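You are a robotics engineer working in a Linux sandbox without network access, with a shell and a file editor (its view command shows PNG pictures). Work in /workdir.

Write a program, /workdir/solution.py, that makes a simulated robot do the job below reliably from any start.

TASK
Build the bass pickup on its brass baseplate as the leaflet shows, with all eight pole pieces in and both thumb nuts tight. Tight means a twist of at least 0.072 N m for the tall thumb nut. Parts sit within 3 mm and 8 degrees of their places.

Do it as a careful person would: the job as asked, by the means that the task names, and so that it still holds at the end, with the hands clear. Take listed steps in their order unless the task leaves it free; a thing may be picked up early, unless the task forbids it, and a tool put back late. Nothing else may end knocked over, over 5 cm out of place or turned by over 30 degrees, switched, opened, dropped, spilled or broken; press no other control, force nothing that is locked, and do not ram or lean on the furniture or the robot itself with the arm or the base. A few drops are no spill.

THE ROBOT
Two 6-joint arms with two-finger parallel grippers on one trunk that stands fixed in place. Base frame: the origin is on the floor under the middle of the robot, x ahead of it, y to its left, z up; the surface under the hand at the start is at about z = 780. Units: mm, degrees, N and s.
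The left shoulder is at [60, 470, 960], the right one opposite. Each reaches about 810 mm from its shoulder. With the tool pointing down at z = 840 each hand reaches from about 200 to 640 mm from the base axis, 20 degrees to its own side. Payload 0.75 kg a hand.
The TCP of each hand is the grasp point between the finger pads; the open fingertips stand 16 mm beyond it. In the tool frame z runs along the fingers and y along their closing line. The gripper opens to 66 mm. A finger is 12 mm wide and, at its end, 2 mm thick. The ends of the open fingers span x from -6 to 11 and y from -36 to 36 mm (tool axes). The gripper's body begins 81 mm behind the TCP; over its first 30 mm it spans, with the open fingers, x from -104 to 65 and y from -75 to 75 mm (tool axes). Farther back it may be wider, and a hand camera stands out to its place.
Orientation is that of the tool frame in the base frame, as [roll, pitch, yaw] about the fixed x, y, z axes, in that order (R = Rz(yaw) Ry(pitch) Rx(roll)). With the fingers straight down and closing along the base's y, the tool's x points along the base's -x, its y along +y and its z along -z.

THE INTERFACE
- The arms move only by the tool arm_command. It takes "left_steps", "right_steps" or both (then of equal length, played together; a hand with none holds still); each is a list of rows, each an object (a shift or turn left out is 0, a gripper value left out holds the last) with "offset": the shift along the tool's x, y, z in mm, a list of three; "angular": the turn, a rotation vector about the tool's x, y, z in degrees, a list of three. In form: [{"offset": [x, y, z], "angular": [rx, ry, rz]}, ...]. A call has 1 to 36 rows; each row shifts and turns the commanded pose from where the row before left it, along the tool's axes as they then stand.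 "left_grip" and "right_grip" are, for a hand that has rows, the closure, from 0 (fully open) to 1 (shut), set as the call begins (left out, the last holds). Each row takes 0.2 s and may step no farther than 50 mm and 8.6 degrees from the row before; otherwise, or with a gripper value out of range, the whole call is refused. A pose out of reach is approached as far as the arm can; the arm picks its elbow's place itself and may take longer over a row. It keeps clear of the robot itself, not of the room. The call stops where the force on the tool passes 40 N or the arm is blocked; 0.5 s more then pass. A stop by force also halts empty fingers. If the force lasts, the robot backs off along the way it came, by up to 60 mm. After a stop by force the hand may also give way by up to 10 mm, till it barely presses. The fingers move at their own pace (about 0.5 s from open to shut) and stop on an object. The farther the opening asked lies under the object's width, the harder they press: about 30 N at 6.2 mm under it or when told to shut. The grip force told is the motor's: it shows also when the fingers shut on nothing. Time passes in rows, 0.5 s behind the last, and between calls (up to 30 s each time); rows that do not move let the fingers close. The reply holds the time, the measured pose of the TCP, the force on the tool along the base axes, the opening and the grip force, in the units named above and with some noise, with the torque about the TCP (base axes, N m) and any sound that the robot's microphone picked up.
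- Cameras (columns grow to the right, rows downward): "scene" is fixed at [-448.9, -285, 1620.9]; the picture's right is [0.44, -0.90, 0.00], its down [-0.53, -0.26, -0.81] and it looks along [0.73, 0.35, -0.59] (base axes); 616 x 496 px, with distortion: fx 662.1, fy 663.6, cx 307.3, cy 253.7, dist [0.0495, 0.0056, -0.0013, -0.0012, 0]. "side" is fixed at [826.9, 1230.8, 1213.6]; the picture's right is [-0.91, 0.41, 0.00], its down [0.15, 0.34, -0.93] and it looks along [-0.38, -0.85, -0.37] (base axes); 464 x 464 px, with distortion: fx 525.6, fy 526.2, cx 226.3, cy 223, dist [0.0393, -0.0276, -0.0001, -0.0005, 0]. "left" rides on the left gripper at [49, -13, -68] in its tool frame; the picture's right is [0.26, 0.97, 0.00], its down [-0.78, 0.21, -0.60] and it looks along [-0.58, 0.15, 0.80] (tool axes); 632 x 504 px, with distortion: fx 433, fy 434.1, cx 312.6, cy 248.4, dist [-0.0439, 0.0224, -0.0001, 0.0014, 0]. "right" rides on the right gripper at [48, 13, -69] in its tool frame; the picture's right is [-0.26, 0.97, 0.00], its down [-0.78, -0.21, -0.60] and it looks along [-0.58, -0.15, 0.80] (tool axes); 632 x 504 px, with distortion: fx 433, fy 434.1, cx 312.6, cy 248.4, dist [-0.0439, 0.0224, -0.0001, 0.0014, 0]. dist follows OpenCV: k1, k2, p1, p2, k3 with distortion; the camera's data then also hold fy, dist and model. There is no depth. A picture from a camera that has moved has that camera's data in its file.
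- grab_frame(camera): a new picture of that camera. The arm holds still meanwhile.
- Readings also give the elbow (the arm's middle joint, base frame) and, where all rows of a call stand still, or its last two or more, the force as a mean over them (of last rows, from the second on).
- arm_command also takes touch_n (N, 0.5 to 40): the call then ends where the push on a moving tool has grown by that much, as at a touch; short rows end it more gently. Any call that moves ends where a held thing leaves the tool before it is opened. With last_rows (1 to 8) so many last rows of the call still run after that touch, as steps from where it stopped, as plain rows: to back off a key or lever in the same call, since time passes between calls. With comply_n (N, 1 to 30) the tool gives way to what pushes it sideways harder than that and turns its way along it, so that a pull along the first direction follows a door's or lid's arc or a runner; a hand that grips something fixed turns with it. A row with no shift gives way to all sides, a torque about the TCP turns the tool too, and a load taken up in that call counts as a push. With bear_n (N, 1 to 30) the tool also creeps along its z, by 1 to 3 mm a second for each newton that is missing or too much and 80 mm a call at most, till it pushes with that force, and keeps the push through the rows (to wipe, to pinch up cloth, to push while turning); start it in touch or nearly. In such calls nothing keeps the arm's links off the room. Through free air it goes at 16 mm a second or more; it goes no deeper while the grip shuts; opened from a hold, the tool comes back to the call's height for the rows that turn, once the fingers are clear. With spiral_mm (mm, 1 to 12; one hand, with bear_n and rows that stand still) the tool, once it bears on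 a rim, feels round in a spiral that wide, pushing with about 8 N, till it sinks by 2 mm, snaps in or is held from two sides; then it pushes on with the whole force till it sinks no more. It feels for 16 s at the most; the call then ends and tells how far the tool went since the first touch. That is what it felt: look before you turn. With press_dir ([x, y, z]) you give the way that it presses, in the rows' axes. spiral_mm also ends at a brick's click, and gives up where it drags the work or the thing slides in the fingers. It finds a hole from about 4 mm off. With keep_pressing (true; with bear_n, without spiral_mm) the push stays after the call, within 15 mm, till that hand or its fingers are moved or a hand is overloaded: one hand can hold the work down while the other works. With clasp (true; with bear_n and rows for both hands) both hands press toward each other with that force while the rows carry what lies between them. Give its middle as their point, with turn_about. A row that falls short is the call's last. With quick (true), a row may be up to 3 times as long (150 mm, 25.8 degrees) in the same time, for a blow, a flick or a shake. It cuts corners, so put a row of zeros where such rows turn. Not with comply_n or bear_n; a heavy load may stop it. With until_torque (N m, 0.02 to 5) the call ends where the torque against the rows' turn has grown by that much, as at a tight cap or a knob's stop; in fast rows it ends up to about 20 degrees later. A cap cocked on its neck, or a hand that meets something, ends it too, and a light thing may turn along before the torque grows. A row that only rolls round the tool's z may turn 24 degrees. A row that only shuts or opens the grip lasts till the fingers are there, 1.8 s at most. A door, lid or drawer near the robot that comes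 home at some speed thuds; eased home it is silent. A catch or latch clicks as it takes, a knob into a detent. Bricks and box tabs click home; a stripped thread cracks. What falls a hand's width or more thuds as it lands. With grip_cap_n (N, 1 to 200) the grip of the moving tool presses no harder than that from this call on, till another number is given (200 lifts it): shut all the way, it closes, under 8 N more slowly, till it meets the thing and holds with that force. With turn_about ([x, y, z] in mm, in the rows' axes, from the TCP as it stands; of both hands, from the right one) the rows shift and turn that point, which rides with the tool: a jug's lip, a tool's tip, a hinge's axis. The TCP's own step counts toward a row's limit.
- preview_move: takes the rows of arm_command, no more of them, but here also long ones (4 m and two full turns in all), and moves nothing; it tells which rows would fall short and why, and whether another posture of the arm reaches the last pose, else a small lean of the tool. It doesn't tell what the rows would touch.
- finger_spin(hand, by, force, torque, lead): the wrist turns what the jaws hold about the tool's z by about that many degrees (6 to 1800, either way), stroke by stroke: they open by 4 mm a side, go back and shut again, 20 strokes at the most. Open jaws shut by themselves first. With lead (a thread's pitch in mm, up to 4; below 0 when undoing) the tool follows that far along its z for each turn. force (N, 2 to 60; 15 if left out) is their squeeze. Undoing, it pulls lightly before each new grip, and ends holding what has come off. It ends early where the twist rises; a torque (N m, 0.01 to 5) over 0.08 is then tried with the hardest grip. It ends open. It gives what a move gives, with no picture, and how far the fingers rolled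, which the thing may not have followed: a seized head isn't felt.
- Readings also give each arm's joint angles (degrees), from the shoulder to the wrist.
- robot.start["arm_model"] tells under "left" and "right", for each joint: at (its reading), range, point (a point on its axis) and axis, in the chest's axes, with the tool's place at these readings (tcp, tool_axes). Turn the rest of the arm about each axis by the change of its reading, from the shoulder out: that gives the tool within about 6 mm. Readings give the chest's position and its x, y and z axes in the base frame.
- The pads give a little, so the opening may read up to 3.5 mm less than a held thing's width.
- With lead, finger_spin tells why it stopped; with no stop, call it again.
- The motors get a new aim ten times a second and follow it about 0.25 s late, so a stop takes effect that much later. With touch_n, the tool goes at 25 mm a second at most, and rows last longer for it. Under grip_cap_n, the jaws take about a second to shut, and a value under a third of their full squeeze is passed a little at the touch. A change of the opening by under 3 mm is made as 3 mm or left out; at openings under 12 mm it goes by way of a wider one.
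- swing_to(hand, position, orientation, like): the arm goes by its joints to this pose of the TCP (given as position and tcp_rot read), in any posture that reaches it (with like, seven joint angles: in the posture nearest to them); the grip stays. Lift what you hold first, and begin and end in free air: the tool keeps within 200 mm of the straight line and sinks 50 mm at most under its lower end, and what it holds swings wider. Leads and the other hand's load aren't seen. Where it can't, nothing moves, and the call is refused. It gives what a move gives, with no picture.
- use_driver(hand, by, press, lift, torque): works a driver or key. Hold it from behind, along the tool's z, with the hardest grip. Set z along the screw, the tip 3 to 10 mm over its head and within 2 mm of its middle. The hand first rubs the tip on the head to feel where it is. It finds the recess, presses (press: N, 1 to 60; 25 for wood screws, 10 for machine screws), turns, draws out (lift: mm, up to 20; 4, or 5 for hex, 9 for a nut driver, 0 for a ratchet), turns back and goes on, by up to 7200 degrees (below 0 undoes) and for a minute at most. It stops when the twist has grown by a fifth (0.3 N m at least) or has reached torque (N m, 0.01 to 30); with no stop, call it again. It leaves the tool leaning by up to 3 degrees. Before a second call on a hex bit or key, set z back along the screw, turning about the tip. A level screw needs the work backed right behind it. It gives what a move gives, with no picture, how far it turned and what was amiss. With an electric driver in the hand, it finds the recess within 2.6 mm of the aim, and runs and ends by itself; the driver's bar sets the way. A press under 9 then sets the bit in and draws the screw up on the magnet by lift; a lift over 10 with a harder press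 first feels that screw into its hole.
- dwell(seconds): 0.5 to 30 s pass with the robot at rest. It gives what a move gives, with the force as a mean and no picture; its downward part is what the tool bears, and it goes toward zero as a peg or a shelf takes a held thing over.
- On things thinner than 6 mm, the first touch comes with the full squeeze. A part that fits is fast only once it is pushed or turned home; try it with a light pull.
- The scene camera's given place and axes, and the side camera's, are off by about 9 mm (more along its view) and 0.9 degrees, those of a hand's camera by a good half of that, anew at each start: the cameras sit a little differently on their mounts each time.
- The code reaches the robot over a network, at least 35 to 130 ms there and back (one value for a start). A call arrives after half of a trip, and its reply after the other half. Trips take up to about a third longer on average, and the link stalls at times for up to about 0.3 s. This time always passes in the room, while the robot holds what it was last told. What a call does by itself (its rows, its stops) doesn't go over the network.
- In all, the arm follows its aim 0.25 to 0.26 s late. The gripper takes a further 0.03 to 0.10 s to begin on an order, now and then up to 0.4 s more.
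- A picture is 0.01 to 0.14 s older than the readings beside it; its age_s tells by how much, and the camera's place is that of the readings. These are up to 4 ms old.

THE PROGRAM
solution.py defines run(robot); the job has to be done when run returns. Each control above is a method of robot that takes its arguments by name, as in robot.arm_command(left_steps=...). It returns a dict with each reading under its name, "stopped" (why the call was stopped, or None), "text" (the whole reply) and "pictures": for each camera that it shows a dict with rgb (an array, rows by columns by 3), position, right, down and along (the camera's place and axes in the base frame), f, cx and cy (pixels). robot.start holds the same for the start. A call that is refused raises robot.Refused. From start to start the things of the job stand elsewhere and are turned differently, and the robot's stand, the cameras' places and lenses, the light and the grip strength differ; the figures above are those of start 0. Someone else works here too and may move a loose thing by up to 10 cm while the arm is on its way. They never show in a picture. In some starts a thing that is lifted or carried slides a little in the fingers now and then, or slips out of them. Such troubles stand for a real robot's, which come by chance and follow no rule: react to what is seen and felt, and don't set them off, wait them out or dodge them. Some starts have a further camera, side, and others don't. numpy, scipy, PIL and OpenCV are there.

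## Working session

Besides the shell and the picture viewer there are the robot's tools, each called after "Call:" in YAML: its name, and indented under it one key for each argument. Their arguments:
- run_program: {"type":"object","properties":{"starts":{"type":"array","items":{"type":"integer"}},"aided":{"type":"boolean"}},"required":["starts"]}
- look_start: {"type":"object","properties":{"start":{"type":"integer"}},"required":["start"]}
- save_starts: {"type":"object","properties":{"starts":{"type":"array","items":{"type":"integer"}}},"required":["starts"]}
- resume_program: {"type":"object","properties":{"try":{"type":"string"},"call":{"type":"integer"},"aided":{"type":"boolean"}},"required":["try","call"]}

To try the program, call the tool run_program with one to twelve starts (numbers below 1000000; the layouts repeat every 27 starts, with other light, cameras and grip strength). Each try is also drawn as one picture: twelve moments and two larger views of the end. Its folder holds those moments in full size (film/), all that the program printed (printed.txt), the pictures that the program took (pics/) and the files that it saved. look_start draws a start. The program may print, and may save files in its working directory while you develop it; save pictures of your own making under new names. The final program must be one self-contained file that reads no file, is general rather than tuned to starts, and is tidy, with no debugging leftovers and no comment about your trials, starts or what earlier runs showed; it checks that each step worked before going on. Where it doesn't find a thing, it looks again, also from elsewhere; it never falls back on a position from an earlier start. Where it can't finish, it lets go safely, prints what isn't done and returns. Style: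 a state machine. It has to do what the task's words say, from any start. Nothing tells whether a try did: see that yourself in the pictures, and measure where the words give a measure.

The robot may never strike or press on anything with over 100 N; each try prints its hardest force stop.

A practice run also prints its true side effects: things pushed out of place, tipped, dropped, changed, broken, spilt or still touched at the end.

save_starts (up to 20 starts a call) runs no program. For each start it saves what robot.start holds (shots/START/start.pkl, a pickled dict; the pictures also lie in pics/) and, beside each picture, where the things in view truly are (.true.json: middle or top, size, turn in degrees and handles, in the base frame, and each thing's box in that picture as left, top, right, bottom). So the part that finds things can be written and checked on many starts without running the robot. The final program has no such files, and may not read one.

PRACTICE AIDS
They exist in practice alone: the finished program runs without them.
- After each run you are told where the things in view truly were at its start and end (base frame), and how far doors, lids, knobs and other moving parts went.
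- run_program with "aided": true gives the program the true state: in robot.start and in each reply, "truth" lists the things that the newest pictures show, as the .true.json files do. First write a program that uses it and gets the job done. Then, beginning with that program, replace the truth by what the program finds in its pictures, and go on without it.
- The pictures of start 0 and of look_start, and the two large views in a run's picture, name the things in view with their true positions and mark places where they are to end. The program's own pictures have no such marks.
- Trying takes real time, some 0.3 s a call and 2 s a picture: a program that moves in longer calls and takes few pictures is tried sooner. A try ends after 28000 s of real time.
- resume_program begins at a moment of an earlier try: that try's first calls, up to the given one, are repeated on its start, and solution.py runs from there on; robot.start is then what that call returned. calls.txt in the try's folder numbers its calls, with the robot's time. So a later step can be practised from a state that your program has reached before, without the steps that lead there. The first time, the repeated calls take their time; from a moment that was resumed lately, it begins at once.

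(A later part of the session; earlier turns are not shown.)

```bash
cd /workdir; cat src/1_geom.py src/2_shapes.py src/3_vision.py
```

```text
"""Builds the bass pickup: two magnets, two coils, eight pole pieces, the cover, two thumb nuts.

All planning is done in the bench frame: the base frame shifted sideways so that its z axis
goes through the middle of the baseplate. Each arm is calibrated against the work board with
its hand camera, the parts are found by fitting their outlines to the pictures, and a state
machine fetches and fits them one by one, checking each step. Units: mm, degrees, N and s.
"""
import copy

import cv2
import numpy as np
from scipy.spatial import ConvexHull
from scipy.spatial.transform import Rotation


class Setback(Exception):
    """A step did not work; the state machine decides how to go on."""


# ---------------------------------------------------------------- geometry

X, Y, Z = np.eye(3)


def turn(axis, degrees):
    """Rotation matrices about a unit axis."""
    a = np.radians(np.asarray(degrees, float))[..., None, None]
    k = np.cross(np.eye(3), axis)
    return np.eye(3) + np.sin(a) * k + (1 - np.cos(a)) * (k @ k)


def pose(rotation=np.eye(3), position=(0, 0, 0)):
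    """Homogeneous 4 x 4 poses."""
    rotation, position = np.asarray(rotation, float), np.asarray(position, float)
    T = np.zeros(np.broadcast_shapes(rotation.shape[:-2], position.shape[:-1]) + (4, 4))
    T[..., :3, :3], T[..., :3, 3], T[..., 3, 3] = rotation, position, 1
    return T


def shift(x=0.0, y=0.0, z=0.0):
    return pose(position=(x, y, z))


def inverse(T):
    return np.linalg.inv(T)


def carry(T, points):
    """Points (n x 3) taken through one pose or through many."""
    return points @ np.swapaxes(T[..., :3, :3], -1, -2) + T[..., None, :3, 3]


def nudge(T, step):
    """T shifted by step[:3] and turned about its own origin by step[3:], in the outer axes."""
    return pose(Rotation.from_rotvec(step[3:], degrees=True).as_matrix() @ T[..., :3, :3], T[..., :3, 3] + step[:3])


def difference(A, B):
    """The step that nudges A to B."""
    rotation = B[..., :3, :3] @ np.swapaxes(A[..., :3, :3], -1, -2)
    return np.concatenate([B[..., :3, 3] - A[..., :3, 3], Rotation.from_matrix(rotation).as_rotvec(degrees=True)], -1)


def unit(v):
    return v / (np.linalg.norm(v, axis=-1, keepdims=True) + 1e-12)


def angle(a, b):
    return np.degrees(np.arccos(np.clip((unit(a) * unit(b)).sum(-1), -1, 1)))


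def aligning(a, b):
    """The shortest rotation that takes direction a to direction b."""
    return turn(unit(np.cross(a, b)), angle(a, b))


def spread(T, shifts, turns):
    """Information matrix of a pose from its standard deviations along and about the axes of T."""
    axes = np.kron(np.eye(2), T[:3, :3])
    sigma = np.concatenate([np.broadcast_to(shifts, 3), np.broadcast_to(turns, 3)])
    return axes @ np.diag(1.0 / sigma ** 2) @ axes.T


# ---------------------------------------------------------------- shapes

TABLE_Z, BOARD_Z, PLATE_Z, PIN_TOP_Z = 780.0, 792.0, 795.0, 809.0
BOARD = (-130.0, 90.0, -270.0, 270.0)
FRAME = (-31.95, 31.95, -81.55, 81.55)
BLOCK = (-108.0, -27.0, -262.0, -120.0)
ROWS = (-11.5, 11.5)
HOLES = (-28.5, -9.5, 9.5, 28.5)
PIN_Y, STUD_Y = 39.5, 64.0
MAGNET_H, COIL_H, POLE_H, COVER_H, EAR_H, NUT_H = 7.0, 13.0, 20.0, 23.5, 3.0, 22.0
POLE_R, NUT_R, COLLAR_R, COLLAR_H = 4.75, 9.0, 5.0, 4.0

# Tones: how the colour changes from the inside of an edge to its outside.
ANY, DARKER, LIGHTER = (0, 0, 0), (-0.4, -0.4, -0.2), (0.4, 0.4, 0.2)
OFF_WOOD, ONTO_WOOD, OFF_BLUE = (-1, 0, 0), (1, 0, 0), (0.7, 0, -0.3)


def rounded(x0, x1, y0, y1, r=0.0):
    """Corners of a rectangle with rounded corners, anticlockwise."""
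    if not r:
        return np.array([(x1, y1), (x0, y1), (x0, y0), (x1, y0)], float)
    arcs = np.radians(90 * np.arange(4)[:, None] + np.linspace(0, 90, 6 if r > 4 else 3))
    return (rounded(x0 + r, x1 - r, y0 + r, y1 - r)[:, None] + r * np.stack([np.cos(arcs), np.sin(arcs)], -1)).reshape(-1, 2)


def circle(r, x=0.0, y=0.0, n=24):
    """Corners of a polygon whose sides touch the circle."""
    a = 2 * np.pi * np.arange(n) / n
    return np.array([x, y]) + r / np.cos(np.pi / n) * np.c_[np.cos(a), np.sin(a)]


def inside(region, points, grown=0.0):
    """Which points lie over a rectangle (x0, x1, y0, y1)."""
    return ((points[..., :2] > np.array(region[0:4:2]) - grown) & (points[..., :2] < np.array(region[1:4:2]) + grown)).all(-1)


def at_height(outline, z):
    return np.c_[outline, np.full(len(outline), float(z))]


class Hull:
    """A convex solid."""

    def __init__(self, corners, grown=0.0):
        self.corners = np.asarray(corners, float)
        self.planes = np.unique(ConvexHull(self.corners).equations.round(4), axis=0) - [0, 0, 0, grown]
        self.low, self.high = self.corners.min(0) - grown, self.corners.max(0) + grown

    def distance(self, points):
        return (points @ self.planes[:, :3].T + self.planes[:, 3]).max(-1)

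    def hides(self, eye, points, margin):
        """Which points the solid, grown by margin, hides from the eye."""
        start = eye[..., None, :] @ self.planes[:, :3].T + self.planes[:, 3] - margin
        rate = (points - eye[..., None, :]) @ self.planes[:, :3].T
        crossing = -start / np.where(np.abs(rate) < 1e-9, 1e-9, rate)
        enter = np.where(rate <= -1e-9, crossing, 0).max(-1, initial=0)
        leave = np.where(rate > -1e-9, crossing, 1).min(-1, initial=1)
        return enter < leave


class Shape:
    """A thing as the cameras see it: convex solids and a table of sample points on its edges.

    A sample lies between two faces. It shows when either face is turned to the eye or, for a
    contour, when just one is. Samples that are not 'exact' are never used to measure a pose.
    Bright steel also has patches (point, normal, area), which mirror either the room or the bench.
    """

    def __init__(self, pitch):
        self.pitch, self.hulls, self.table, self.patches = pitch, [], np.zeros((0, 18)), np.zeros((0, 7))

    def edge(self, a, b, face, side, tone=ANY, contour=False, exact=True):
        a, b = np.array(a, float), np.array(b, float)
        length = np.linalg.norm(b - a)
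        n = max(1, round(length / self.pitch))
        points = a + np.outer((np.arange(n) + 0.5) / n, b - a)
        rest = np.r_[unit(b - a), face, side, tone, length / n, contour, exact]
        self.table = np.vstack([self.table, np.c_[points, np.tile(rest, (n, 1))]])

    def rim(self, outline, z, up, **style):
        """The edge round a level face, which looks up (1) or down (-1)."""
        corners = at_height(outline, z)
        for a, b in zip(corners, np.roll(corners, -1, 0)):
            self.edge(a, b, up * Z, unit(np.cross(b - a, Z)), **style)

    def hole(self, r, x, y, z, up, tone=DARKER, exact=True):
        corners = at_height(circle(r, x, y, 16 if r > 3 else 8), z)
        for a, b in zip(corners, np.roll(corners, -1, 0)):
            self.edge(a, b, up * Z, up * Z + 1e-3 * unit(np.cross(Z, b - a)), tone, exact=exact)

    def solid(self, outline, z0, z1):
        self.hulls.append(Hull(np.vstack([at_height(outline, z0), at_height(outline, z1)])))

    def walls(self, outline, z0, z1, exact=True):
        """The upright contours of a prism."""
        corners = at_height(outline, 0)
        normals = unit(np.cross(np.roll(corners, -1, 0) - corners, Z))
        for corner, before, after in zip(corners, np.roll(normals, 1, 0), normals):
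            self.edge(corner + z0 * Z, corner + z1 * Z, before, after, contour=True, exact=exact)

    def prism(self, outline, z0, z1, exact=True):
        self.solid(outline, z0, z1)
        self.rim(outline, z1, 1, exact=exact)
        self.rim(outline, z0, -1, exact=exact)
        self.walls(outline, z0, z1, exact)

    def steel(self, rings):
        """Patches on a turned part. Each ring is (r0, z0, r1, z1), listed from bottom to top."""
        for r0, z0, r1, z1 in rings:
            area = np.pi * (r0 + r1) * np.hypot(r1 - r0, z1 - z0)
            k = np.arange(round(area / self.pitch ** 2 / 2))
            part, out = ((k + 0.5) / len(k))[:, None], turn(Z, 137.5 * k) @ X
            points = out * np.sqrt(r0 ** 2 + part * (r1 ** 2 - r0 ** 2)) + Z * (z0 + part * (z1 - z0))
            self.patches = np.vstack([self.patches, np.c_[points, unit(out * (z1 - z0) - Z * (r1 - r0)), np.full(len(k), area / len(k))]])

    def showing(self, rows, eye):
        """Which of these rows of the table an eye (or each of many) in the shape's frame sees."""
        sight = eye[..., None, :] - rows[:, :3]
        first, second = (sight * rows[:, 6:9]).sum(-1) > 0, (sight * rows[:, 9:12]).sum(-1) > 0
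        shown = np.where(rows[:, 16] > 0, first != second, first | second)
        for hull in self.hulls:
            shown &= ~hull.hides(eye, rows[:, :3], -0.25)
        return shown

    @property
    def corners(self):
        return np.vstack([hull.corners for hull in self.hulls])


def bench_shape():
    s = Shape(3.0)
    s.solid(rounded(*FRAME), BOARD_Z, PLATE_Z)
    s.rim(rounded(*FRAME), 796, 1, tone=OFF_WOOD)
    s.solid(rounded(*BLOCK), BOARD_Z, 799)
    s.rim(rounded(*BLOCK), 799, 1, tone=OFF_WOOD)
    for x in (-90, -45):
        for y in (-140, -174, -208, -242):
            s.hole(5.1, x, y, 799, 1, OFF_WOOD)
            s.hole(5.1, x, y, BOARD_Z, 1, exact=False)
    for y in (165, 205):
        s.solid(rounded(-115, -40, y - 4, y + 4), BOARD_Z, 798)
        s.rim(rounded(-115, -40, y - 4, y + 4), 798, 1, tone=OFF_WOOD)
        s.rim(rounded(-115, -40, y - 4, y + 4), BOARD_Z, -1, exact=False)
    s.rim(rounded(*FRAME), BOARD_Z, -1, exact=False)
    s.rim(rounded(*BLOCK), BOARD_Z, -1, exact=False)
    s.rim(rounded(-27.3, 27.3, -75.4, 75.4), 795.5, 1, exact=False)
    for x in (-19.2, -3.9, 3.9, 19.2):
        s.prism(rounded(x - 0.75, x + 0.75, -30, 30), PLATE_Z, PLATE_Z + 2, exact=False)
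    for sign in (-1, 1):
        s.prism(circle(2.5, 0, sign * STUD_Y, 8), PLATE_Z, PIN_TOP_Z, exact=False)
        for x in ROWS:
            s.prism(circle(1.5, x, sign * PIN_Y, 6), PLATE_Z, PIN_TOP_Z, exact=False)
    s.pitch = 4.0
    s.solid(rounded(*BOARD), TABLE_Z, BOARD_Z)
    s.rim(rounded(*BOARD), BOARD_Z, 1, tone=OFF_BLUE, contour=True)
    s.rim(rounded(*BOARD), TABLE_Z + 1, -1, tone=OFF_BLUE, contour=True)
    s.rim(rounded(*BOARD), BOARD_Z, 1, exact=False)
    return s


def magnet_shape():
    s = Shape(2.0)
    s.prism(rounded(-37, 37, -6, 6), 0, MAGNET_H)
    return s


def coil_shape():
    s = Shape(2.5)
    flange = rounded(-46, 46, -11, 11, 9)
    s.solid(rounded(-44, 44, -9.5, 9.5, 8), 0, COIL_H)
    for face, inner, up in ((COIL_H, COIL_H - 1.5, 1), (0, 1.5, -1)):
        s.solid(flange, face, inner)
        s.rim(flange, face, up)
        s.rim(flange, inner, -up, exact=False)
        for x in HOLES:
            s.hole(5.05, x, 0, face, up)
        for x in (-PIN_Y, PIN_Y):
            s.hole(1.8, x, 0, face, up)
    return s


def pole_shape():
    s = Shape(1.5)
    s.prism(circle(POLE_R), 0.7, POLE_H - 0.7)
    s.solid(circle(POLE_R - 0.7, n=12), 0, POLE_H)
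    s.rim(circle(POLE_R - 0.7, n=16), POLE_H, 1)
    s.rim(circle(POLE_R - 0.7, n=16), 0, -1)
    s.steel([(0, 0, POLE_R - 0.5, 0), (POLE_R, 0.5, POLE_R, POLE_H - 0.5), (POLE_R - 0.5, POLE_H, 0, POLE_H)])
    return s


def cover_shape():
    s = Shape(3.0)
    s.prism(rounded(-49.7, 49.7, -26, 26, 3), 0, COVER_H)
    s.prism(rounded(-73, 73, -9, 9, 4), 0, EAR_H)
    for x in HOLES:
        for y in ROWS:
            s.hole(5.4, x, y, COVER_H, 1, ANY)
    for x in (-STUD_Y, STUD_Y):
        s.hole(2.7, x, 0, EAR_H, 1, ANY)
    return s


def nut_shape():
    s = Shape(1.8)
    s.prism(circle(NUT_R), COLLAR_H, NUT_H)
    s.prism(circle(COLLAR_R), 0, COLLAR_H)
    s.hole(2.8, 0, 0, NUT_H, 1, ANY)
    s.hole(2.8, 0, 0, 0, -1, ANY)
    s.steel([(2.8, 0, COLLAR_R, 0), (COLLAR_R, 0, COLLAR_R, COLLAR_H), (COLLAR_R, COLLAR_H, NUT_R, COLLAR_H),
             (NUT_R, COLLAR_H, NUT_R, NUT_H), (NUT_R, NUT_H, 2.8, NUT_H)])
    return s


BENCH = bench_shape()

# A finger, for one on the tool's +y side with the jaws shut: the four corners of its tip and of
# its root (near and far from the camera, inner and outer), and the block that carries it.
PINCH, TIP_WIDTH, FULL_GAP = np.array([3.6, 0.0, 16.0]), 10.4, 66.0
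FINGER = np.array([(8.77, 0, 16), (8.77, 0.4, 16), (-1.6, 0, 16), (-1.6, 0.4, 16),
                   (21.1, 5.4, -44), (21.1, 25.6, -44), (-22.1, 5.4, -44), (-22.1, 22, -44)])
KNUCKLE = np.array([(x, y, z) for x in (-27, 27) for y in (0, 24) for z in (-40, -80)], float)


def finger_hulls(gap):
    return [Hull((corners + [0, gap / 2, 0]) * [1, side, 1]) for corners in (FINGER, KNUCKLE) for side in (-1, 1)]


def finger_shape(gap):
    """The edges of both fingers that stand against the background in the hand camera."""
    s = Shape(1.0)
    for side in (-1, 1):
        c = (FINGER + [0, gap / 2, 0]) * [1, side, 1]
        for a, b, out in ((c[0], c[2], Z), (c[1], (c[1] + c[5]) / 2, X + side * Y), (c[2], (c[2] + c[6]) / 2, -X - side * Y)):
            s.edge(a + unit(b - a), b - unit(b - a), X - Z, X - Z + 1e-3 * out, LIGHTER)
    return s


OPEN_FINGERS = finger_hulls(FULL_GAP)


# ---------------------------------------------------------------- pictures

BINS = 12


class Trace:
    """Edge samples as one picture shows them: points, pixels, and normals that point outward."""

    def __init__(self, points, pixels, normals, tones, lengths):
        self.points, self.pixels, self.normals, self.tones, self.lengths = points, pixels, normals, tones, lengths

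    def __len__(self):
        return len(self.points)

    def bins(self, count=BINS, period=np.pi):
        return np.round(np.arctan2(self.normals[:, 1], self.normals[:, 0]) * count / period).astype(int) % count


class View:
    """A picture, the pose T of its camera, and the fingers in front of it."""

    def __init__(self, picture):
        self.rgb = np.asarray(picture["rgb"])[..., :3]
        self.focal = np.array([picture["f"], picture.get("fy", picture["f"])])
        self.centre = np.array([picture["cx"], picture["cy"]])
        self.lens = np.array(picture.get("dist", np.zeros(5)), float)
        axes = np.array([picture[name] for name in ("right", "down", "along")]).T
        self.T = pose(Rotation.from_matrix(axes).as_matrix(), picture["position"])
        self.image = cv2.GaussianBlur(self.rgb.astype(np.float32), (0, 0), 0.6)
        self.fingers, self.mount = [], np.eye(4)

    @property
    def eye(self):
        return self.T[:3, 3]

    def depth(self, points):
        return (points - self.eye) @ self.T[:3, 2]

    def project(self, points):
        q = (points - self.eye) @ self.T[:3, :3]
        x, y = (np.clip(q[..., k] / np.maximum(q[..., 2], 1e-3), -1.5, 1.5) for k in (0, 1))
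        k1, k2, p1, p2, k3 = self.lens
        r = x * x + y * y
        gain = 1 + r * (k1 + r * (k2 + r * k3))
        bent = [x * gain + 2 * p1 * x * y + p2 * (r + 2 * x * x), y * gain + p1 * (r + 2 * y * y) + 2 * p2 * x * y]
        return np.stack(bent, -1) * self.focal + self.centre

    def within(self, pixels, border=4):
        return ((pixels > border) & (pixels < np.array(self.rgb.shape[1::-1]) - 1 - border)).all(-1)

    def sees(self, points, others=(), margin=0.7):
        """Which points are in the picture and hidden neither by a finger nor by the (shape, pose) pairs."""
        seen = self.within(self.project(points)) & (self.depth(points) > 10)
        tool = self.T @ inverse(self.mount)
        for hulls, T, grown in [(self.fingers, tool, margin)] + [(s.hulls, T, -0.3) for s, T in others]:
            back = inverse(T)
            eye, local = carry(back, self.eye[None])[0], carry(back, points)
            for hull in hulls:
                seen[seen] = ~hull.hides(eye, local[seen], grown)
        return seen

    def trace(self, shape, T, others=(), exact=True, margin=0.7):
        rows = shape.table[shape.table[:, 17] >= exact]
        rows = rows[self.sees(carry(T, rows[:, :3]), others, margin)]
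        rows = rows[shape.showing(rows, carry(inverse(T), self.eye[None])[0])]
        points = carry(T, rows[:, :3])
        pixels = self.project(points)
        along = unit(self.project(points + 0.1 * rows[:, 3:6] @ T[:3, :3].T) - pixels)
        side = rows[:, 9:12] - rows[:, 6:9] * (rows[:, 9:12] * rows[:, 6:9]).sum(1, keepdims=True) / \
            (rows[:, 6:9] ** 2).sum(1, keepdims=True)
        outward = self.project(points + 0.1 * unit(side) @ T[:3, :3].T) - pixels
        normals = along[:, ::-1] * [-1, 1]
        normals *= np.where((normals * outward).sum(1) < 0, -1, 1)[:, None]
        return Trace(points, pixels, normals, rows[:, 12:15], rows[:, 15])

    def nearest_edges(self, trace, reach):
        """For each sample, how far along its normal the picture has an edge (nan: none within reach)."""
        steps = np.arange(-reach - 1, reach + 1.1, 0.5)
        profile = 0
        for aside in (-1, 0, 1):
            start = trace.pixels + aside * trace.normals[:, ::-1] * [-1, 1]
            grid = (start[:, None] + steps[:, None] * trace.normals[:, None]).astype(np.float32)
            profile = profile + cv2.remap(self.image, grid[..., 0], grid[..., 1], cv2.INTER_CUBIC,
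                                          borderMode=cv2.BORDER_REPLICATE) / 3
        slope = profile[:, 2:] - profile[:, :-2]
        power = np.where(trace.tones.any(1)[:, None], (slope * trace.tones[:, None]).sum(2), np.sqrt((slope ** 2).mean(2)))
        before, here, after, steps = power[:, :-2], power[:, 1:-1], power[:, 2:], steps[2:-2]
        merit = np.where((here >= before) & (here > after) & (here > 3), np.sqrt(np.abs(here)) * np.exp(-(steps / reach) ** 2), 0)
        best = (np.arange(len(merit)), merit.argmax(1))
        bend = np.minimum(before[best] - 2 * here[best] + after[best], -1e-6)
        return np.where(merit[best] > 0, steps[best[1]] + 0.25 * (before[best] - after[best]) / bend, np.nan)

    def leverage(self, trace, pivot):
        """Pixels along each normal for a step of the thing: mm along and degrees about the axes."""
        slope = np.stack([((self.project(trace.points + 0.01 * e) - trace.pixels) * trace.normals).sum(1) for e in (X, Y, Z)], 1) * 100
        return np.c_[slope, np.radians(np.cross(trace.points - pivot, slope))]

    def thin_edges(self):
        """For each pixel on an edge the bin of the edge's direction, and -1 elsewhere."""
        level = 16 * np.sqrt(cv2.GaussianBlur(self.image, (0, 0), 0.6) + 8)
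        gx, gy = cv2.Scharr(level, -1, 1, 0) / 32, cv2.Scharr(level, -1, 0, 1) / 32
        direction = 0.5 * np.arctan2(2 * (gx * gy).mean(2), (gx * gx - gy * gy).mean(2))
        size = np.sqrt((gx * gx + gy * gy).mean(2))
        v, u = np.indices(size.shape, np.float32)
        peak = size > 1.8 + 2.5 * np.percentile(size, 30)
        for sign in (-1, 1):
            peak &= size >= cv2.remap(size, u + sign * np.cos(direction), v + sign * np.sin(direction), cv2.INTER_LINEAR)
        return np.where(peak, np.round(direction * BINS / np.pi) % BINS, -1).astype(np.int8)

    def silhouette(self, hulls, T, grown):
        """The pixels that solids at a pose cover, grown by so many pixels."""
        mask = np.zeros(self.rgb.shape[:2], np.uint8)
        for hull in hulls:
            corners = carry(T, hull.corners)
            corners = np.linspace(corners, corners[np.argmax(self.depth(corners))], 8).reshape(-1, 3)
            corners = corners[self.depth(corners) > 10]
            if len(corners) > 2:
                cv2.fillConvexPoly(mask, cv2.convexHull(np.round(self.project(corners)).astype(np.int32)), 1)
        return cv2.dilate(mask, np.ones((2 * grown + 1,) * 2)) > 0


class Fit:
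    """A measured pose, what the pictures tell about it, and how many samples met an edge."""

    def __init__(self, T, information, seen, met):
        self.T, self.information, self.seen, self.met = T, information, seen, met
        self.share = met / max(seen, 1)
        self.merit = met - 0.5 * seen


def fit_pose(views, shape, T, prior, reaches, others=(), expected=None, pivot=None, margin=0.7):
    """Moves a shape until its edges lie on those of the pictures.

    prior is the information about the step from the expected pose, taken about the pivot.
    """
    expected = T if expected is None else expected
    handle = np.eye(4) if pivot is None else inverse(expected) @ shift(*pivot)
    for reach in reaches:
        levers, misses, seen = [np.zeros((0, 6))], [np.zeros(0)], 0
        for view in views:
            trace = view.trace(shape, T, others, margin=margin)
            if len(trace):
                miss = view.nearest_edges(trace, reach)
                found = np.isfinite(miss)
                levers.append(view.leverage(trace, (T @ handle)[:3, 3])[found])
                misses.append(miss[found])
                seen += len(trace)
        levers, misses = np.vstack(levers), np.concatenate(misses)
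        pull, step, noise = prior @ difference(T @ handle, expected @ handle), np.zeros(6), max(reach / 3, 0.6)
        for scale in (2.0, 1.0, 0.7, 0.7):
            weights = 1 / (1 + ((misses - levers @ step) / (scale * noise)) ** 2) / noise ** 2
            information = levers.T @ (levers * weights[:, None])
            step = np.linalg.solve(information + prior, levers.T @ (weights * misses) + pull)
        T = nudge(T @ handle, step) @ inverse(handle)
    return Fit(T, information, seen, int((np.abs(misses - levers @ step) < 1.0).sum()))


def bench_guesses(view, span):
    """Poses of the bench that bring its outline onto the borders between blue and wood."""
    image, trace = view.image, view.trace(BENCH, np.eye(4))
    if len(trace) < 30:
        return []
    warmth = cv2.GaussianBlur(np.clip(warm(image) / 0.06, -1, 1), (0, 0), 1.5)[::2, ::2]
    gx, gy = cv2.Sobel(warmth, -1, 1, 0), cv2.Sobel(warmth, -1, 0, 1)
    size, pad = np.hypot(gx, gy) + 1e-6, span // 2 + 40
    votes = [np.maximum((gx * np.cos(a) + gy * np.sin(a)) / size, 0) ** 8 * np.minimum(size / 2.5, 1)
             for a in np.arange(24, dtype=np.float32) * np.pi / 12]
    votes = [np.pad(cv2.GaussianBlur(cv2.dilate(v, np.ones((3, 3))), (0, 0), 1), pad) for v in votes]
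    bins = (trace.bins(24, 2 * np.pi) + np.where(trace.tones[:, 0] < 0, 12, 0)) % 24
    middle, matches = trace.pixels.mean(0), []
    for roll in (-6, -3, 0, 3, 6):
        for scale in (0.9, 0.95, 1, 1.05, 1.1):
            pixels = (trace.pixels - middle) @ turn(Z, roll)[:2, :2].T * scale + middle
            total = np.zeros((span + 1, span + 1), np.float32)
            for (u, v), b in zip(np.round(pixels / 2).astype(int) + pad - span // 2, bins):
                total += votes[b][v:v + span + 1, u:u + span + 1]
            best = np.unravel_index(total.argmax(), total.shape)
            matches.append((total[best], pixels + 2 * (np.array(best[::-1]) - span // 2)))
    guesses = []
    for _, pixels in sorted(matches, key=lambda m: -m[0])[:6]:
        T = shift(*view.eye)
        for _ in range(3):
            points = carry(T @ shift(*-view.eye), trace.points)
            now = view.project(points)
            levers = np.vstack([view.leverage(Trace(points, now, np.tile(n, (len(now), 1)), None, None), T[:3, 3]) for n in np.eye(2)])
            damping = spread(T, 12.0, 4.0) * 500
            pull = damping @ difference(T, shift(*view.eye))
            T = nudge(T, np.linalg.solve(levers.T @ levers + damping, levers.T @ (pixels - now).T.ravel() + pull))
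        guesses.append(T @ shift(*-view.eye))
    return guesses


def warm(image):
    """Below zero on the blue board, above it on wood and brass."""
    return (image[..., 0] - image[..., 2]) / (image.sum(-1) + 20)


def find_bench(views):
    """Roughly where the baseplate is in the base frame, from the pattern of blue and wood."""
    cell, reach = 5, np.array([150, 300])
    plane = np.stack(np.meshgrid(*[np.arange(-r, r + 1, cell) for r in reach], indexing="ij"), -1)
    pattern = np.where(inside(BOARD, plane) & ~inside(FRAME, plane) & ~inside(BLOCK, plane), -1, 1).astype(np.float32)
    used = (plane[..., 0] < 115).astype(np.float32)
    corner = np.array([240, -340]) - reach
    x, y = np.meshgrid(np.arange(corner[0], 800, cell), np.arange(corner[1], 760, cell), indexing="ij")
    points, total = np.stack([x, y, np.full(x.shape, BOARD_Z)], -1), 0
    for view in views:
        pixels = view.project(points).astype(np.float32)
        colour = cv2.remap(cv2.GaussianBlur(view.image, (0, 0), 1), pixels[..., 0], pixels[..., 1], cv2.INTER_LINEAR)
        valid = (view.within(pixels) & (view.depth(points) > 50) & (colour.max(-1) > 60)).astype(np.float32)
        value = np.clip(warm(colour), -0.15, 0.25) * valid

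        def summed(a, b):
            return cv2.matchTemplate(a, b, cv2.TM_CCORR)

        n = summed(valid, used) + 1
        mean_value, mean_pattern = summed(value, used) / n, summed(valid, pattern * used) / n
        joint = summed(value, pattern * used) / n - mean_value * mean_pattern
        variances = np.maximum(summed(value ** 2, used) / n - mean_value ** 2, 1e-3) * np.maximum(1 - mean_pattern ** 2, 0.3)
        total = total + cv2.GaussianBlur(np.maximum(joint, 0) ** 2 / variances * np.sqrt(n / used.sum()), (0, 0), 2)
    best = np.unravel_index(total.argmax(), total.shape)
    return np.r_[corner + reach + cell * np.array(best), 0.0], total[best]
```

```bash
cd /workdir; cat src/4_arm.py src/5_room.py
```

```text
# ---------------------------------------------------------------- arms

ELBOW, FOREARM, TOOL = np.array([59.55, 0.0, 300.0]), 300.0, 199.7
LOWEST, HIGHEST = np.array([-150, -95, 27, -165, 12, -170]), np.array([150, 66, 170, 165, 121, 170])
DOWN = np.diag([-1.0, 1.0, -1.0])

# The joints' softness: masses (kg) at elbow, wrist and tool; degrees of sag and of play, fixed and per N m.
MASSES = np.array([0.819, 0.828, 0.343])
SAG, PLAY, PLAY_UNDER_LOAD = np.array([[0, 0.165, 0.11, 1.1, 0.85, 0], [0.2, 0, 0, 0.13, 0.17, 0.17], [0, 0.115, 0.11, 0, 0, 0]])

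# What calibration finds, and how large it usually is: the joints' zeros, the place of the
# shoulder relative to the bench, the place of the camera on the hand.
ERROR_SIZES = np.array([0.7, 0.7, 0.7, 2, 2, 2, 20, 20, 4, 0.4, 0.4, 0.7, 3.5, 3.5, 3.5, 0.8, 0.8, 0.8])
UNMODELLED = np.diag(np.repeat([0.25, 0.06], 3) ** 2)


def links(q):
    """Elbow, wrist and tool pose in the shoulder's frame."""
    upper = turn(Z, q[..., 0]) @ turn(Y, q[..., 1])
    fore = upper @ turn(Y, q[..., 2] - 90)
    hand = fore @ turn(X, q[..., 3]) @ turn(Y, q[..., 4]) @ turn(X, q[..., 5]) @ turn(Y, 90)
    elbow = upper @ ELBOW
    wrist = elbow + FOREARM * fore[..., 0]
    return elbow, wrist, pose(hand, wrist + TOOL * hand[..., 2])


def forward(q):
    return links(q)[2]


def backward(T):
    """Joint angles for tool poses in the shoulder's frame, elbow up; nan where there are none."""
    x, y, z = np.moveaxis(T[..., :3, 3] - TOOL * T[..., :3, 2], -1, 0)
    upper, bend, span = np.linalg.norm(ELBOW), np.arctan2(ELBOW[0], ELBOW[2]), np.sqrt(x * x + y * y + z * z)
    with np.errstate(invalid="ignore"):
        rise = np.arctan2(z, np.hypot(x, y)) + np.arccos((upper ** 2 + span ** 2 - FOREARM ** 2) / (2 * upper * span))
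        fold = np.arccos((span ** 2 - upper ** 2 - FOREARM ** 2) / (2 * upper * FOREARM))
    waist, shoulder, elbow = np.degrees([np.arctan2(y, x), np.pi / 2 - rise - bend, fold + bend])
    M = turn(Y, 90 - shoulder - elbow) @ turn(Z, -waist) @ T[..., :3, :3] @ turn(Y, -90)
    wrist = np.degrees([np.arctan2(M[..., 1, 0], -M[..., 2, 0]), np.arccos(np.clip(M[..., 0, 0], -1, 1)),
                        np.arctan2(M[..., 0, 1], M[..., 0, 2])])
    return np.stack([waist, shoulder, elbow, *wrist], -1)


def within_limits(q, margin=0.0):
    return ((q >= LOWEST + margin) & (q <= HIGHEST - margin)).all(-1)


def line(A, B, n):
    """n poses evenly spaced from A to B."""
    return np.array([nudge(A, part * difference(A, B)) for part in np.linspace(0, 1, n)])


def slopes(poses, x):
    """How the poses made by a function of x change with each element of x."""
    here = poses(x)
    return np.stack([difference(here, poses(x + step)) for step in 1e-3 * np.eye(len(x))], -1) * 1e3


def lag(q, ways):
    """How far weight and friction leave the joints from their commands when they move these ways (1, 0 or -1)."""
    elbow, wrist, tool = links(np.vstack([q, q + 0.01 * np.eye(6)]))
    energy = np.c_[elbow[:, 2], wrist[:, 2], tool[:, 2, 3]] @ MASSES * 9.81e-3
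    torque = (energy[0] - energy[1:]) / np.radians(0.01)
    return SAG * torque - ways * (PLAY + PLAY_UNDER_LOAD * np.abs(torque))


class Arm:
    """One arm: its calibration against the bench, and moves that allow for its joints' friction."""

    def __init__(self, robot, hand, origin):
        self.robot, self.hand, self.origin = robot, hand, origin
        self.side = {"left": -1, "right": 1}[hand]
        self.signs = np.array([self.side, 1, 1, self.side, 1, self.side])
        self.shoulder = shift(60, -470 * self.side, 960)
        along = unit(np.array([-48, -12.8 * self.side, 66.8]))
        right = unit(np.cross(along, Z))
        self.nominal_mount = pose(np.c_[right, np.cross(along, right), along], (48, 12.8 * self.side, -69.1))
        self.errors, self.covariance, self.sightings = np.zeros(18), np.diag(ERROR_SIZES ** 2), []
        self.trim, self.aim = np.eye(4), None
        self.first_view = View(robot.start["pictures"][hand])
        self.read(robot.start)

    def read(self, reply):
        """Takes the joint angles from a reply, refined by the tool pose that it tells."""
        def reading(name):
            return np.array(reply[f"{self.hand}_{name}"], float)

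        q = reading("joint angles")[[0, 1, 3, 4, 5, 6]] * self.signs
        told = pose(Rotation.from_euler("xyz", reading("tcp_rot"), degrees=True).as_matrix(), reading("position"))
        weights = np.repeat([0.3, 0.9], 3)
        system = np.vstack([slopes(forward, q) * weights[:, None], np.eye(6)])
        miss = np.r_[difference(self.shoulder @ forward(q), told) * weights, np.zeros(6)]
        self.q = q + np.linalg.lstsq(system, miss, rcond=None)[0]
        self.gap, self.reply = float(reading("finger_gap")), reply

    # Where the arm truly is.

    def base(self, errors=None):
        errors = self.errors if errors is None else errors
        return nudge(shift(*-self.origin) @ self.shoulder, errors[6:12])

    @property
    def mount(self):
        return nudge(self.nominal_mount, self.errors[12:])

    def tool(self, q=None):
        return self.trim @ self.base() @ forward((self.q if q is None else q) + self.errors[:6])

    def joints(self, T):
        return backward(inverse(self.trim @ self.base()) @ T) - self.errors[:6]

    def cameras(self, q, errors):
        """Poses of the camera in the bench frame or, where q is nan, on the tool."""
        tools = self.base(errors) @ forward(np.nan_to_num(q) + errors[:6])
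        return np.where(np.isnan(q[..., :1, None]), np.eye(4), tools) @ nudge(self.nominal_mount, errors[12:])

    def doubt(self, q):
        """Covariance of the camera's pose."""
        J = slopes(lambda errors: self.cameras(q, errors), self.errors)
        return J @ self.covariance @ J.T + UNMODELLED

    def calibrate(self):
        q, seen, weights = map(np.array, zip(*self.sightings))
        prior = np.diag(ERROR_SIZES ** -2.0)
        for damping in (1e-4, 0.01, 0.05):
            miss, J = difference(self.cameras(q, self.errors), seen), slopes(lambda e: self.cameras(q, e), self.errors)
            trust = 1 / (1 + damping * np.einsum("ni,nij,nj->n", miss, weights, miss))
            weighted = np.swapaxes(J, 1, 2) @ weights * trust[:, None, None]
            self.covariance = np.linalg.inv(prior + (weighted @ J).sum(0))
            self.errors = self.errors + self.covariance @ ((weighted @ miss[..., None]).sum(0)[:, 0] - prior @ self.errors)

    def locate(self, view, shape, others=()):
        """Sets a view's pose from the calibration and a fixed shape that it shows; gives the sighting, if any."""
        view.T, view.mount, doubt = self.cameras(view.q, self.errors), self.mount, self.doubt(view.q)
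        margin = 1 + 2 * np.sqrt(self.covariance.diagonal()[12:15].max())
        trace = view.trace(shape, np.eye(4), others, margin=margin)
        if len(trace) < 20:
            return None
        levers = view.leverage(trace, view.eye)
        reach = 3 * np.sqrt(((levers @ doubt) * levers).sum(1).mean())
        guesses = [np.eye(4)] + (bench_guesses(view, 2 * int(min(reach, 100) / 2 + 5)) if reach > 9 and shape is BENCH else [])
        reaches = [r for r in (16, 10, 6) if r < 1.5 * reach] + [4, 2.5, 2]
        prior = np.linalg.inv(doubt)
        fit = max((fit_pose([view], shape, T, prior, reaches, others, np.eye(4), view.eye, margin) for T in guesses),
                  key=lambda f: f.merit)
        view.share = fit.share  #dev
        if fit.share < 0.5 or fit.met < 20:
            return None
        expected, view.T = view.T, inverse(fit.T) @ view.T
        information = fit.information + 1e-3 * prior
        alone = nudge(view.T, np.linalg.solve(information, prior @ difference(expected, view.T)))
        return view.q, alone, np.linalg.inv(np.linalg.inv(information) + UNMODELLED)

    def foresee(self, q):
        """A view with the pose that the camera would have at these joint angles, the fingers open."""
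        view = copy.copy(self.first_view)
        view.T, view.mount, view.fingers = self.cameras(q, self.errors), self.mount, OPEN_FINGERS
        return view

    def look(self, others=()):
        """Takes a picture, and learns from it where the arm is."""
        view = View(self.robot.grab_frame(camera=self.hand)["pictures"][self.hand])
        view.q, view.arm, view.fingers = self.q, self, finger_hulls(self.gap)
        sighting = self.locate(view, BENCH, others)
        if sighting:
            self.sightings.append(sighting)
            self.calibrate()
        view.mount, self.trim = self.mount, view.T @ inverse(self.cameras(self.q, self.errors))
        note("view", view, sighting is not None)  #dev
        return view

    def find_fingers(self, views):
        """Learns where the camera is on the hand from pictures that all show the open fingers."""
        view = copy.copy(views[0])
        view.image = np.percentile([v.image for v in views], 70, axis=0).astype(np.float32)
        view.q, view.fingers = np.full(6, np.nan), []
        sighting = self.locate(view, finger_shape(FULL_GAP))
        if sighting:
            self.sightings.append(sighting)
            self.calibrate()
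        return sighting is not None

    # Moves. The aim is the commanded pose in the shoulder's frame, or None after a stop.

    def send(self, aims, gap=None, **options):
        """Plays commanded poses, a row each or more where they lie far apart. Tells whether all were played."""
        reached, rows = self.aim, []
        for aim in aims:
            step = difference(reached, aim)
            for goal in line(reached, aim, int(max(np.linalg.norm(step[:3]) / 48, np.linalg.norm(step[3:]) / 8.4)) + 2)[1:]:
                step = difference(np.eye(4), inverse(reached) @ goal)
                step = np.r_[step[:3].round(1), step[3:].round(2)]
                rows.append({"offset": step[:3].tolist(), "angular": step[3:].tolist()})
                reached = reached @ nudge(np.eye(4), step)
        if gap is not None:
            options[f"{self.hand}_grip"] = float(np.clip(1 - gap / FULL_GAP, 0, 1))
        for first in range(0, len(rows), 36):
            self.read(self.robot.arm_command(**{f"{self.hand}_steps": rows[first:first + 36]}, **options))
            if self.reply["stopped"]:
                note("stopped", self.reply["stopped"])  #dev
                self.aim = None
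                return False
        self.aim = reached
        note("sent", self)  #dev
        return True

    def take_aim(self):
        """The aim; if it is not known, the arm is first told to stay where it is."""
        if self.aim is None:
            q = self.q - lag(self.q, np.zeros(6))
            T = self.shoulder @ forward(q)
            self.read(self.robot.swing_to(hand=self.hand, position=T[:3, 3].tolist(),
                                          orientation=Rotation.from_matrix(T[:3, :3]).as_euler("xyz", degrees=True).tolist(),
                                          like=np.insert(q * self.signs, 2, 0).tolist()))
            self.aim = forward(q)
        return self.aim

    def follow(self, path, pace=40.0, **options):
        """Goes through closely spaced joint angles at about pace mm a row, easing in and out."""
        behind = np.nan_to_num(self.q - backward(self.take_aim()))
        poses = forward(path)
        steps = difference(poses[:-1], poses[1:])
        lengths = np.maximum(np.linalg.norm(steps[:, :3], axis=1) / pace, np.linalg.norm(steps[:, 3:], axis=1) / min(7.8, pace / 2))
        gone = np.r_[0, np.cumsum(lengths + 1e-6)]
        strides = np.r_[0.5, np.ones(int(np.ceil(max(gone[-1] - 1.3, 0)))), 0.55, 0.25]
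        knots = np.stack([np.interp(np.cumsum(strides) / strides.sum() * gone[-1], gone, column) for column in path.T], 1)
        ways, before, commands = np.zeros(6), self.q, []
        for knot in knots:
            moving = np.abs(knot - before) > 0.03
            ways, before = np.where(moving, np.sign(knot - before), ways), np.where(moving, knot, before)
            if not commands:
                commands.append(self.q - 0.8 * lag(self.q, ways) - 0.2 * behind)
            commands.append(knot - lag(knot, ways))
        if not self.send(forward(np.array(commands)), **options):
            raise Setback(f"the {self.hand} arm was stopped on its way")
        note("move", self, path[-1], ways, pace)  #dev

    def straight(self, T, pace=12.0, **options):
        path = self.joints(line(self.tool(), T, 12))
        if not np.isfinite(path).all():
            raise Setback(f"the {self.hand} arm cannot reach along its way")
        self.follow(path, pace, **options)

    def glide(self, shifts, **options):
        """Shifts the aim by each of these vectors (bench axes, from where it is) without turning it."""
        aim = self.take_aim()
        return self.send(pose(aim[:3, :3], aim[:3, 3] + np.array(shifts) @ self.base()[:3, :3]), **options)

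    def settle(self, T, way, tolerance, point=PINCH, twist=1.5, tries=5):
        """Brings a point of the tool to where it is at pose T, with every joint ready to go on along way.

        Friction makes small corrections unreliable, but a run-up that is repeated ends alike each
        time, so each run-up is shifted by what the last one missed.
        """
        handle = shift(*point)
        across = unit(np.cross(Z, T[:3, 3] - self.base()[:3, 3]))
        aside = -6 * across * (1 if across @ way > -0.02 else -1)
        for attempt in range(tries):
            miss = difference(self.tool() @ handle, T @ handle)
            if np.linalg.norm(miss[3:]) > twist / 2 and attempt < tries - 2:
                turned = np.r_[0, 0, 0, miss[3:] @ self.base()[:3, :3]]
                self.send([nudge(shift(*-8 * way @ self.base()[:3, :3]) @ self.take_aim() @ handle, turned) @ inverse(handle)])
                miss[:3] += 8 * way
            self.glide(miss[:3] + np.array([-20 * way, -20 * way + aside, -11 * way, -5 * way, -1.5 * way, 0 * way]))
            miss = difference(self.tool() @ handle, T @ handle)
            note("settle", miss)  #dev
            along = miss[:3] @ way
            if np.linalg.norm(miss[:3] - along * way) < tolerance and abs(along) < 1 and np.linalg.norm(miss[3:]) < twist:
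                return True
        return False

    def grip(self, gap, **options):
        self.glide([np.zeros(3)], gap=gap, **options)

# ---------------------------------------------------------------- keeping clear

def box(x0, x1, y0, y1, z0, z1):
    return Hull([(x, y, z) for x in (x0, x1) for y in (y0, y1) for z in (z0, z1)])


def wedge(side, y0, y1):
    return Hull([(x, y, z) for x, z in side for y in (y0, y1)])


# The furniture round the bench: table, flight case, guitar, leaflet and its stand, valves, plug.
FURNITURE = Shape(1.0)
FURNITURE.hulls = [
    box(-180, 700, -900, 900, 700, TABLE_Z), box(127.5, 700, -149, 900, 700, 877.5), box(165, 700, -75, 900, 700, 938),
    wedge([(-142, 780), (-12, 1055), (62, 1055), (-100, 780)], 299, 800), wedge([(-100, 780), (40, 1020), (90, 780)], 360, 800),
    box(125, 180, -400, -345, 700, 872), box(136, 220, -275, -220, 700, 795)]
ZONE = (-168.0, 124.0, -304.0, 298.0)
SAFE = 12.0


def skin(corners, pitch):
    """Points over the faces of a solid with eight corners, listed like those of a box."""
    c = np.reshape(corners, (2, 2, 2, 3)).astype(float)
    ticks = [np.linspace(0, 1, 2 + int(np.linalg.norm(np.diff(c, axis=k), axis=-1).max() / pitch)) for k in range(3)]
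    points = np.einsum("ia,jb,kc,abcd->ijkd", *[np.c_[1 - t, t] for t in ticks], c)
    outer = np.ones(points.shape[:3], bool)
    outer[1:-1, 1:-1, 1:-1] = False
    return points[outer]


def balls(points, radius):
    return np.c_[points, np.full(len(points), float(radius))]


def finger_balls():
    """One finger as balls (centre and radius), closer together near its tip."""
    tip, root = FINGER[:4] + np.outer([0, 1.3, 0, 1.3], Y), FINGER[4:]
    return np.vstack([balls(skin([tip + a * (root - tip), tip + b * (root - tip)], pitch), radius)
                      for a, b, pitch, radius in ((0, 0.1, 2.2, 0.3), (0.14, 0.3, 3.5, 0.5), (0.4, 1, 10, 3))] +
                     [balls(skin(KNUCKLE, 20), 4)])


FINGER_BALLS = finger_balls()
BODY_BALLS = np.vstack([balls(skin(box(*extent).corners, pitch), radius) for extent, pitch, radius in (
    ((-23, 23, -75, 75, -120, -81), 14, 3), ((-104, -40, -23, 23, -140, -97), 14, 3),
    ((23, 64, -24, 24, -90, -59), 14, 3), ((-24, 24, -32, 32, -200, -120), 24, 6))])


def hand_balls(gap):
    finger = FINGER_BALLS + [0, gap / 2, 0, 0]
    return np.vstack([finger, finger * [1, -1, 1, 1], BODY_BALLS])


HAND_CORNERS = hand_balls(10)[ConvexHull(hand_balls(10)[:, :3]).vertices, :3]


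def moved(T, cloud):
    return np.concatenate([carry(T, cloud[:, :3]), np.broadcast_to(cloud[:, 3:], T.shape[:-2] + (len(cloud), 1))], -1).reshape(-1, 4)


class Room:
    """The solids that a hand has to keep clear of."""

    def __init__(self, hulls):
        self.hulls = hulls
        self.low, self.high = np.array([h.low for h in hulls]), np.array([h.high for h in hulls])

    def clearance(self, cloud, enough=SAFE):
        """The smallest distance between the balls and the solids, up to enough."""
        low, high = cloud[:, :3] - cloud[:, 3:], cloud[:, :3] + cloud[:, 3:]
        for k in np.flatnonzero(((self.low < high.max(0) + enough) & (self.high > low.min(0) - enough)).all(1)):
            near = cloud[low[:, 2] < self.high[k, 2] + enough]
            near = near[(np.abs(near[:, :2] - (self.low[k, :2] + self.high[k, :2]) / 2) - near[:, 3:]
                         < (self.high[k, :2] - self.low[k, :2]) / 2 + enough).all(1)]
            if len(near):
                enough = min(enough, (self.hulls[k].distance(near[:, :3]) - near[:, 3]).min())
        return enough

    def arm_clearance(self, arm, q, cloud, enough=SAFE):
        """The same for a forearm and for balls that ride on its tool, at one or more postures."""
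        elbow, wrist, _ = links(np.atleast_2d(q) + arm.errors[:6])
        forearm = carry(arm.base(), np.linspace(elbow, wrist, 8).reshape(-1, 3))
        return self.clearance(np.vstack([moved(arm.tool(q), cloud), balls(forearm, 48)]), enough)

    def route(self, arm, goal, cloud, rng):
        """Joint angles from where the arm is to the goal, raised and bent as far as it takes to keep clear."""
        ends = np.array([arm.q, goal])
        needed = min(self.arm_clearance(arm, ends, cloud, 2 * SAFE) - 3, 2 * SAFE - 3)
        detours = [np.outer([rise, rise], -np.eye(6)[1]) for rise in (0, 2, 4, 7, 11, 16, 22, 30)]
        detours += [rng.normal(-np.eye(6)[1], [0.6, 0.6, 1, 1, 1, 0], (2, 6)) * size for size in np.linspace(4, 25, 120)]
        for detour in detours:
            corners = [arm.q, *np.clip(ends + detour, np.minimum(LOWEST, ends), np.maximum(HIGHEST, ends)), goal]
            legs = [np.linspace(a, b, 2 + int(np.abs(b - a).max() / 3))[1:] for a, b in zip(corners, corners[1:])]
            if all(self.arm_clearance(arm, legs[k], cloud, needed) >= needed for k in (0, 2, 1)):
                return np.vstack([arm.q, *legs])
        raise Setback(f"the {arm.hand} arm has no free way")


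def grid(region, pitch):
    x0, x1, y0, y1 = region
    x, y = np.meshgrid(*[np.linspace(a, b, 1 + int(round((b - a) / pitch))) for a, b in ((x0, x1), (y0, y1))])
    return np.c_[x.ravel(), y.ravel()]


def around(point, reach):
    """The part of the work zone near a point."""
    return (max(ZONE[0], point[0] - reach), min(ZONE[1], point[0] + reach),
            max(ZONE[2], point[1] - reach), min(ZONE[3], point[1] + reach))


def viewpoints(arms, room, region, distance, rng):
    """A few postures of the arms from which each spot of the region is seen twice.

    An arm that is not calibrated yet also gets postures that tell its errors apart.
    """
    size = max(region[1] - region[0], region[3] - region[2])
    spots = at_height(grid(region, np.clip(size / 8, 2, 20)), 800)
    cloud, options = hand_balls(FULL_GAP), []
    for arm in arms:
        n = 3000
        R = turn(Z, rng.uniform(-180, 180, n)) @ DOWN @ turn(X, rng.uniform(-15, 15, n)) @ turn(Y, rng.uniform(-5, 35, n))
        aim = arm.mount[:3, 3] + np.outer(distance * rng.uniform(0.8, 1.15, n), arm.mount[:3, :3] @ unit(Z - 0.15 * Y))
        postures = arm.joints(pose(R, spots[rng.integers(len(spots), size=n)] - (R @ aim[..., None])[..., 0]))
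        for q in postures[within_limits(postures, 6)][:160]:
            if room.arm_clearance(arm, q, cloud, 25) >= 25:
                view = arm.foresee(q)
                sharp = np.clip(2.6 - 1.4 * np.linalg.norm(spots - view.eye, axis=1) / distance, 0, 1)
                steep = np.clip((58 - angle(view.eye - spots, Z)) / 15, 0, 1)
                J = slopes(lambda errors: arm.cameras(q, errors), arm.errors) / np.repeat([1.0, 0.2], 3)[:, None]
                options.append((arm, q, view.sees(spots, [(FURNITURE, np.eye(4))], 3) * sharp * steep, J.T @ J))
    needs, known, chosen = np.full(len(spots), 2.0), {arm: np.linalg.inv(arm.covariance) for arm in arms}, []

    def gain(option):
        arm, _, seen, information = option
        learned = np.linalg.slogdet(known[arm] + information)[1] - np.linalg.slogdet(known[arm])[1]
        return (np.minimum(needs, seen) * needs).mean() + 0.02 * max(learned - 4, 0)

    while options and len(chosen) < 16:
        best = max(range(len(options)), key=lambda k: gain(options[k]))
        if gain(options[best]) < 0.012:
            break
        arm, q, seen, information = options.pop(best)
        needs, known[arm] = np.maximum(needs - seen, 0), known[arm] + information
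        chosen.append((arm, q))
    return chosen
```

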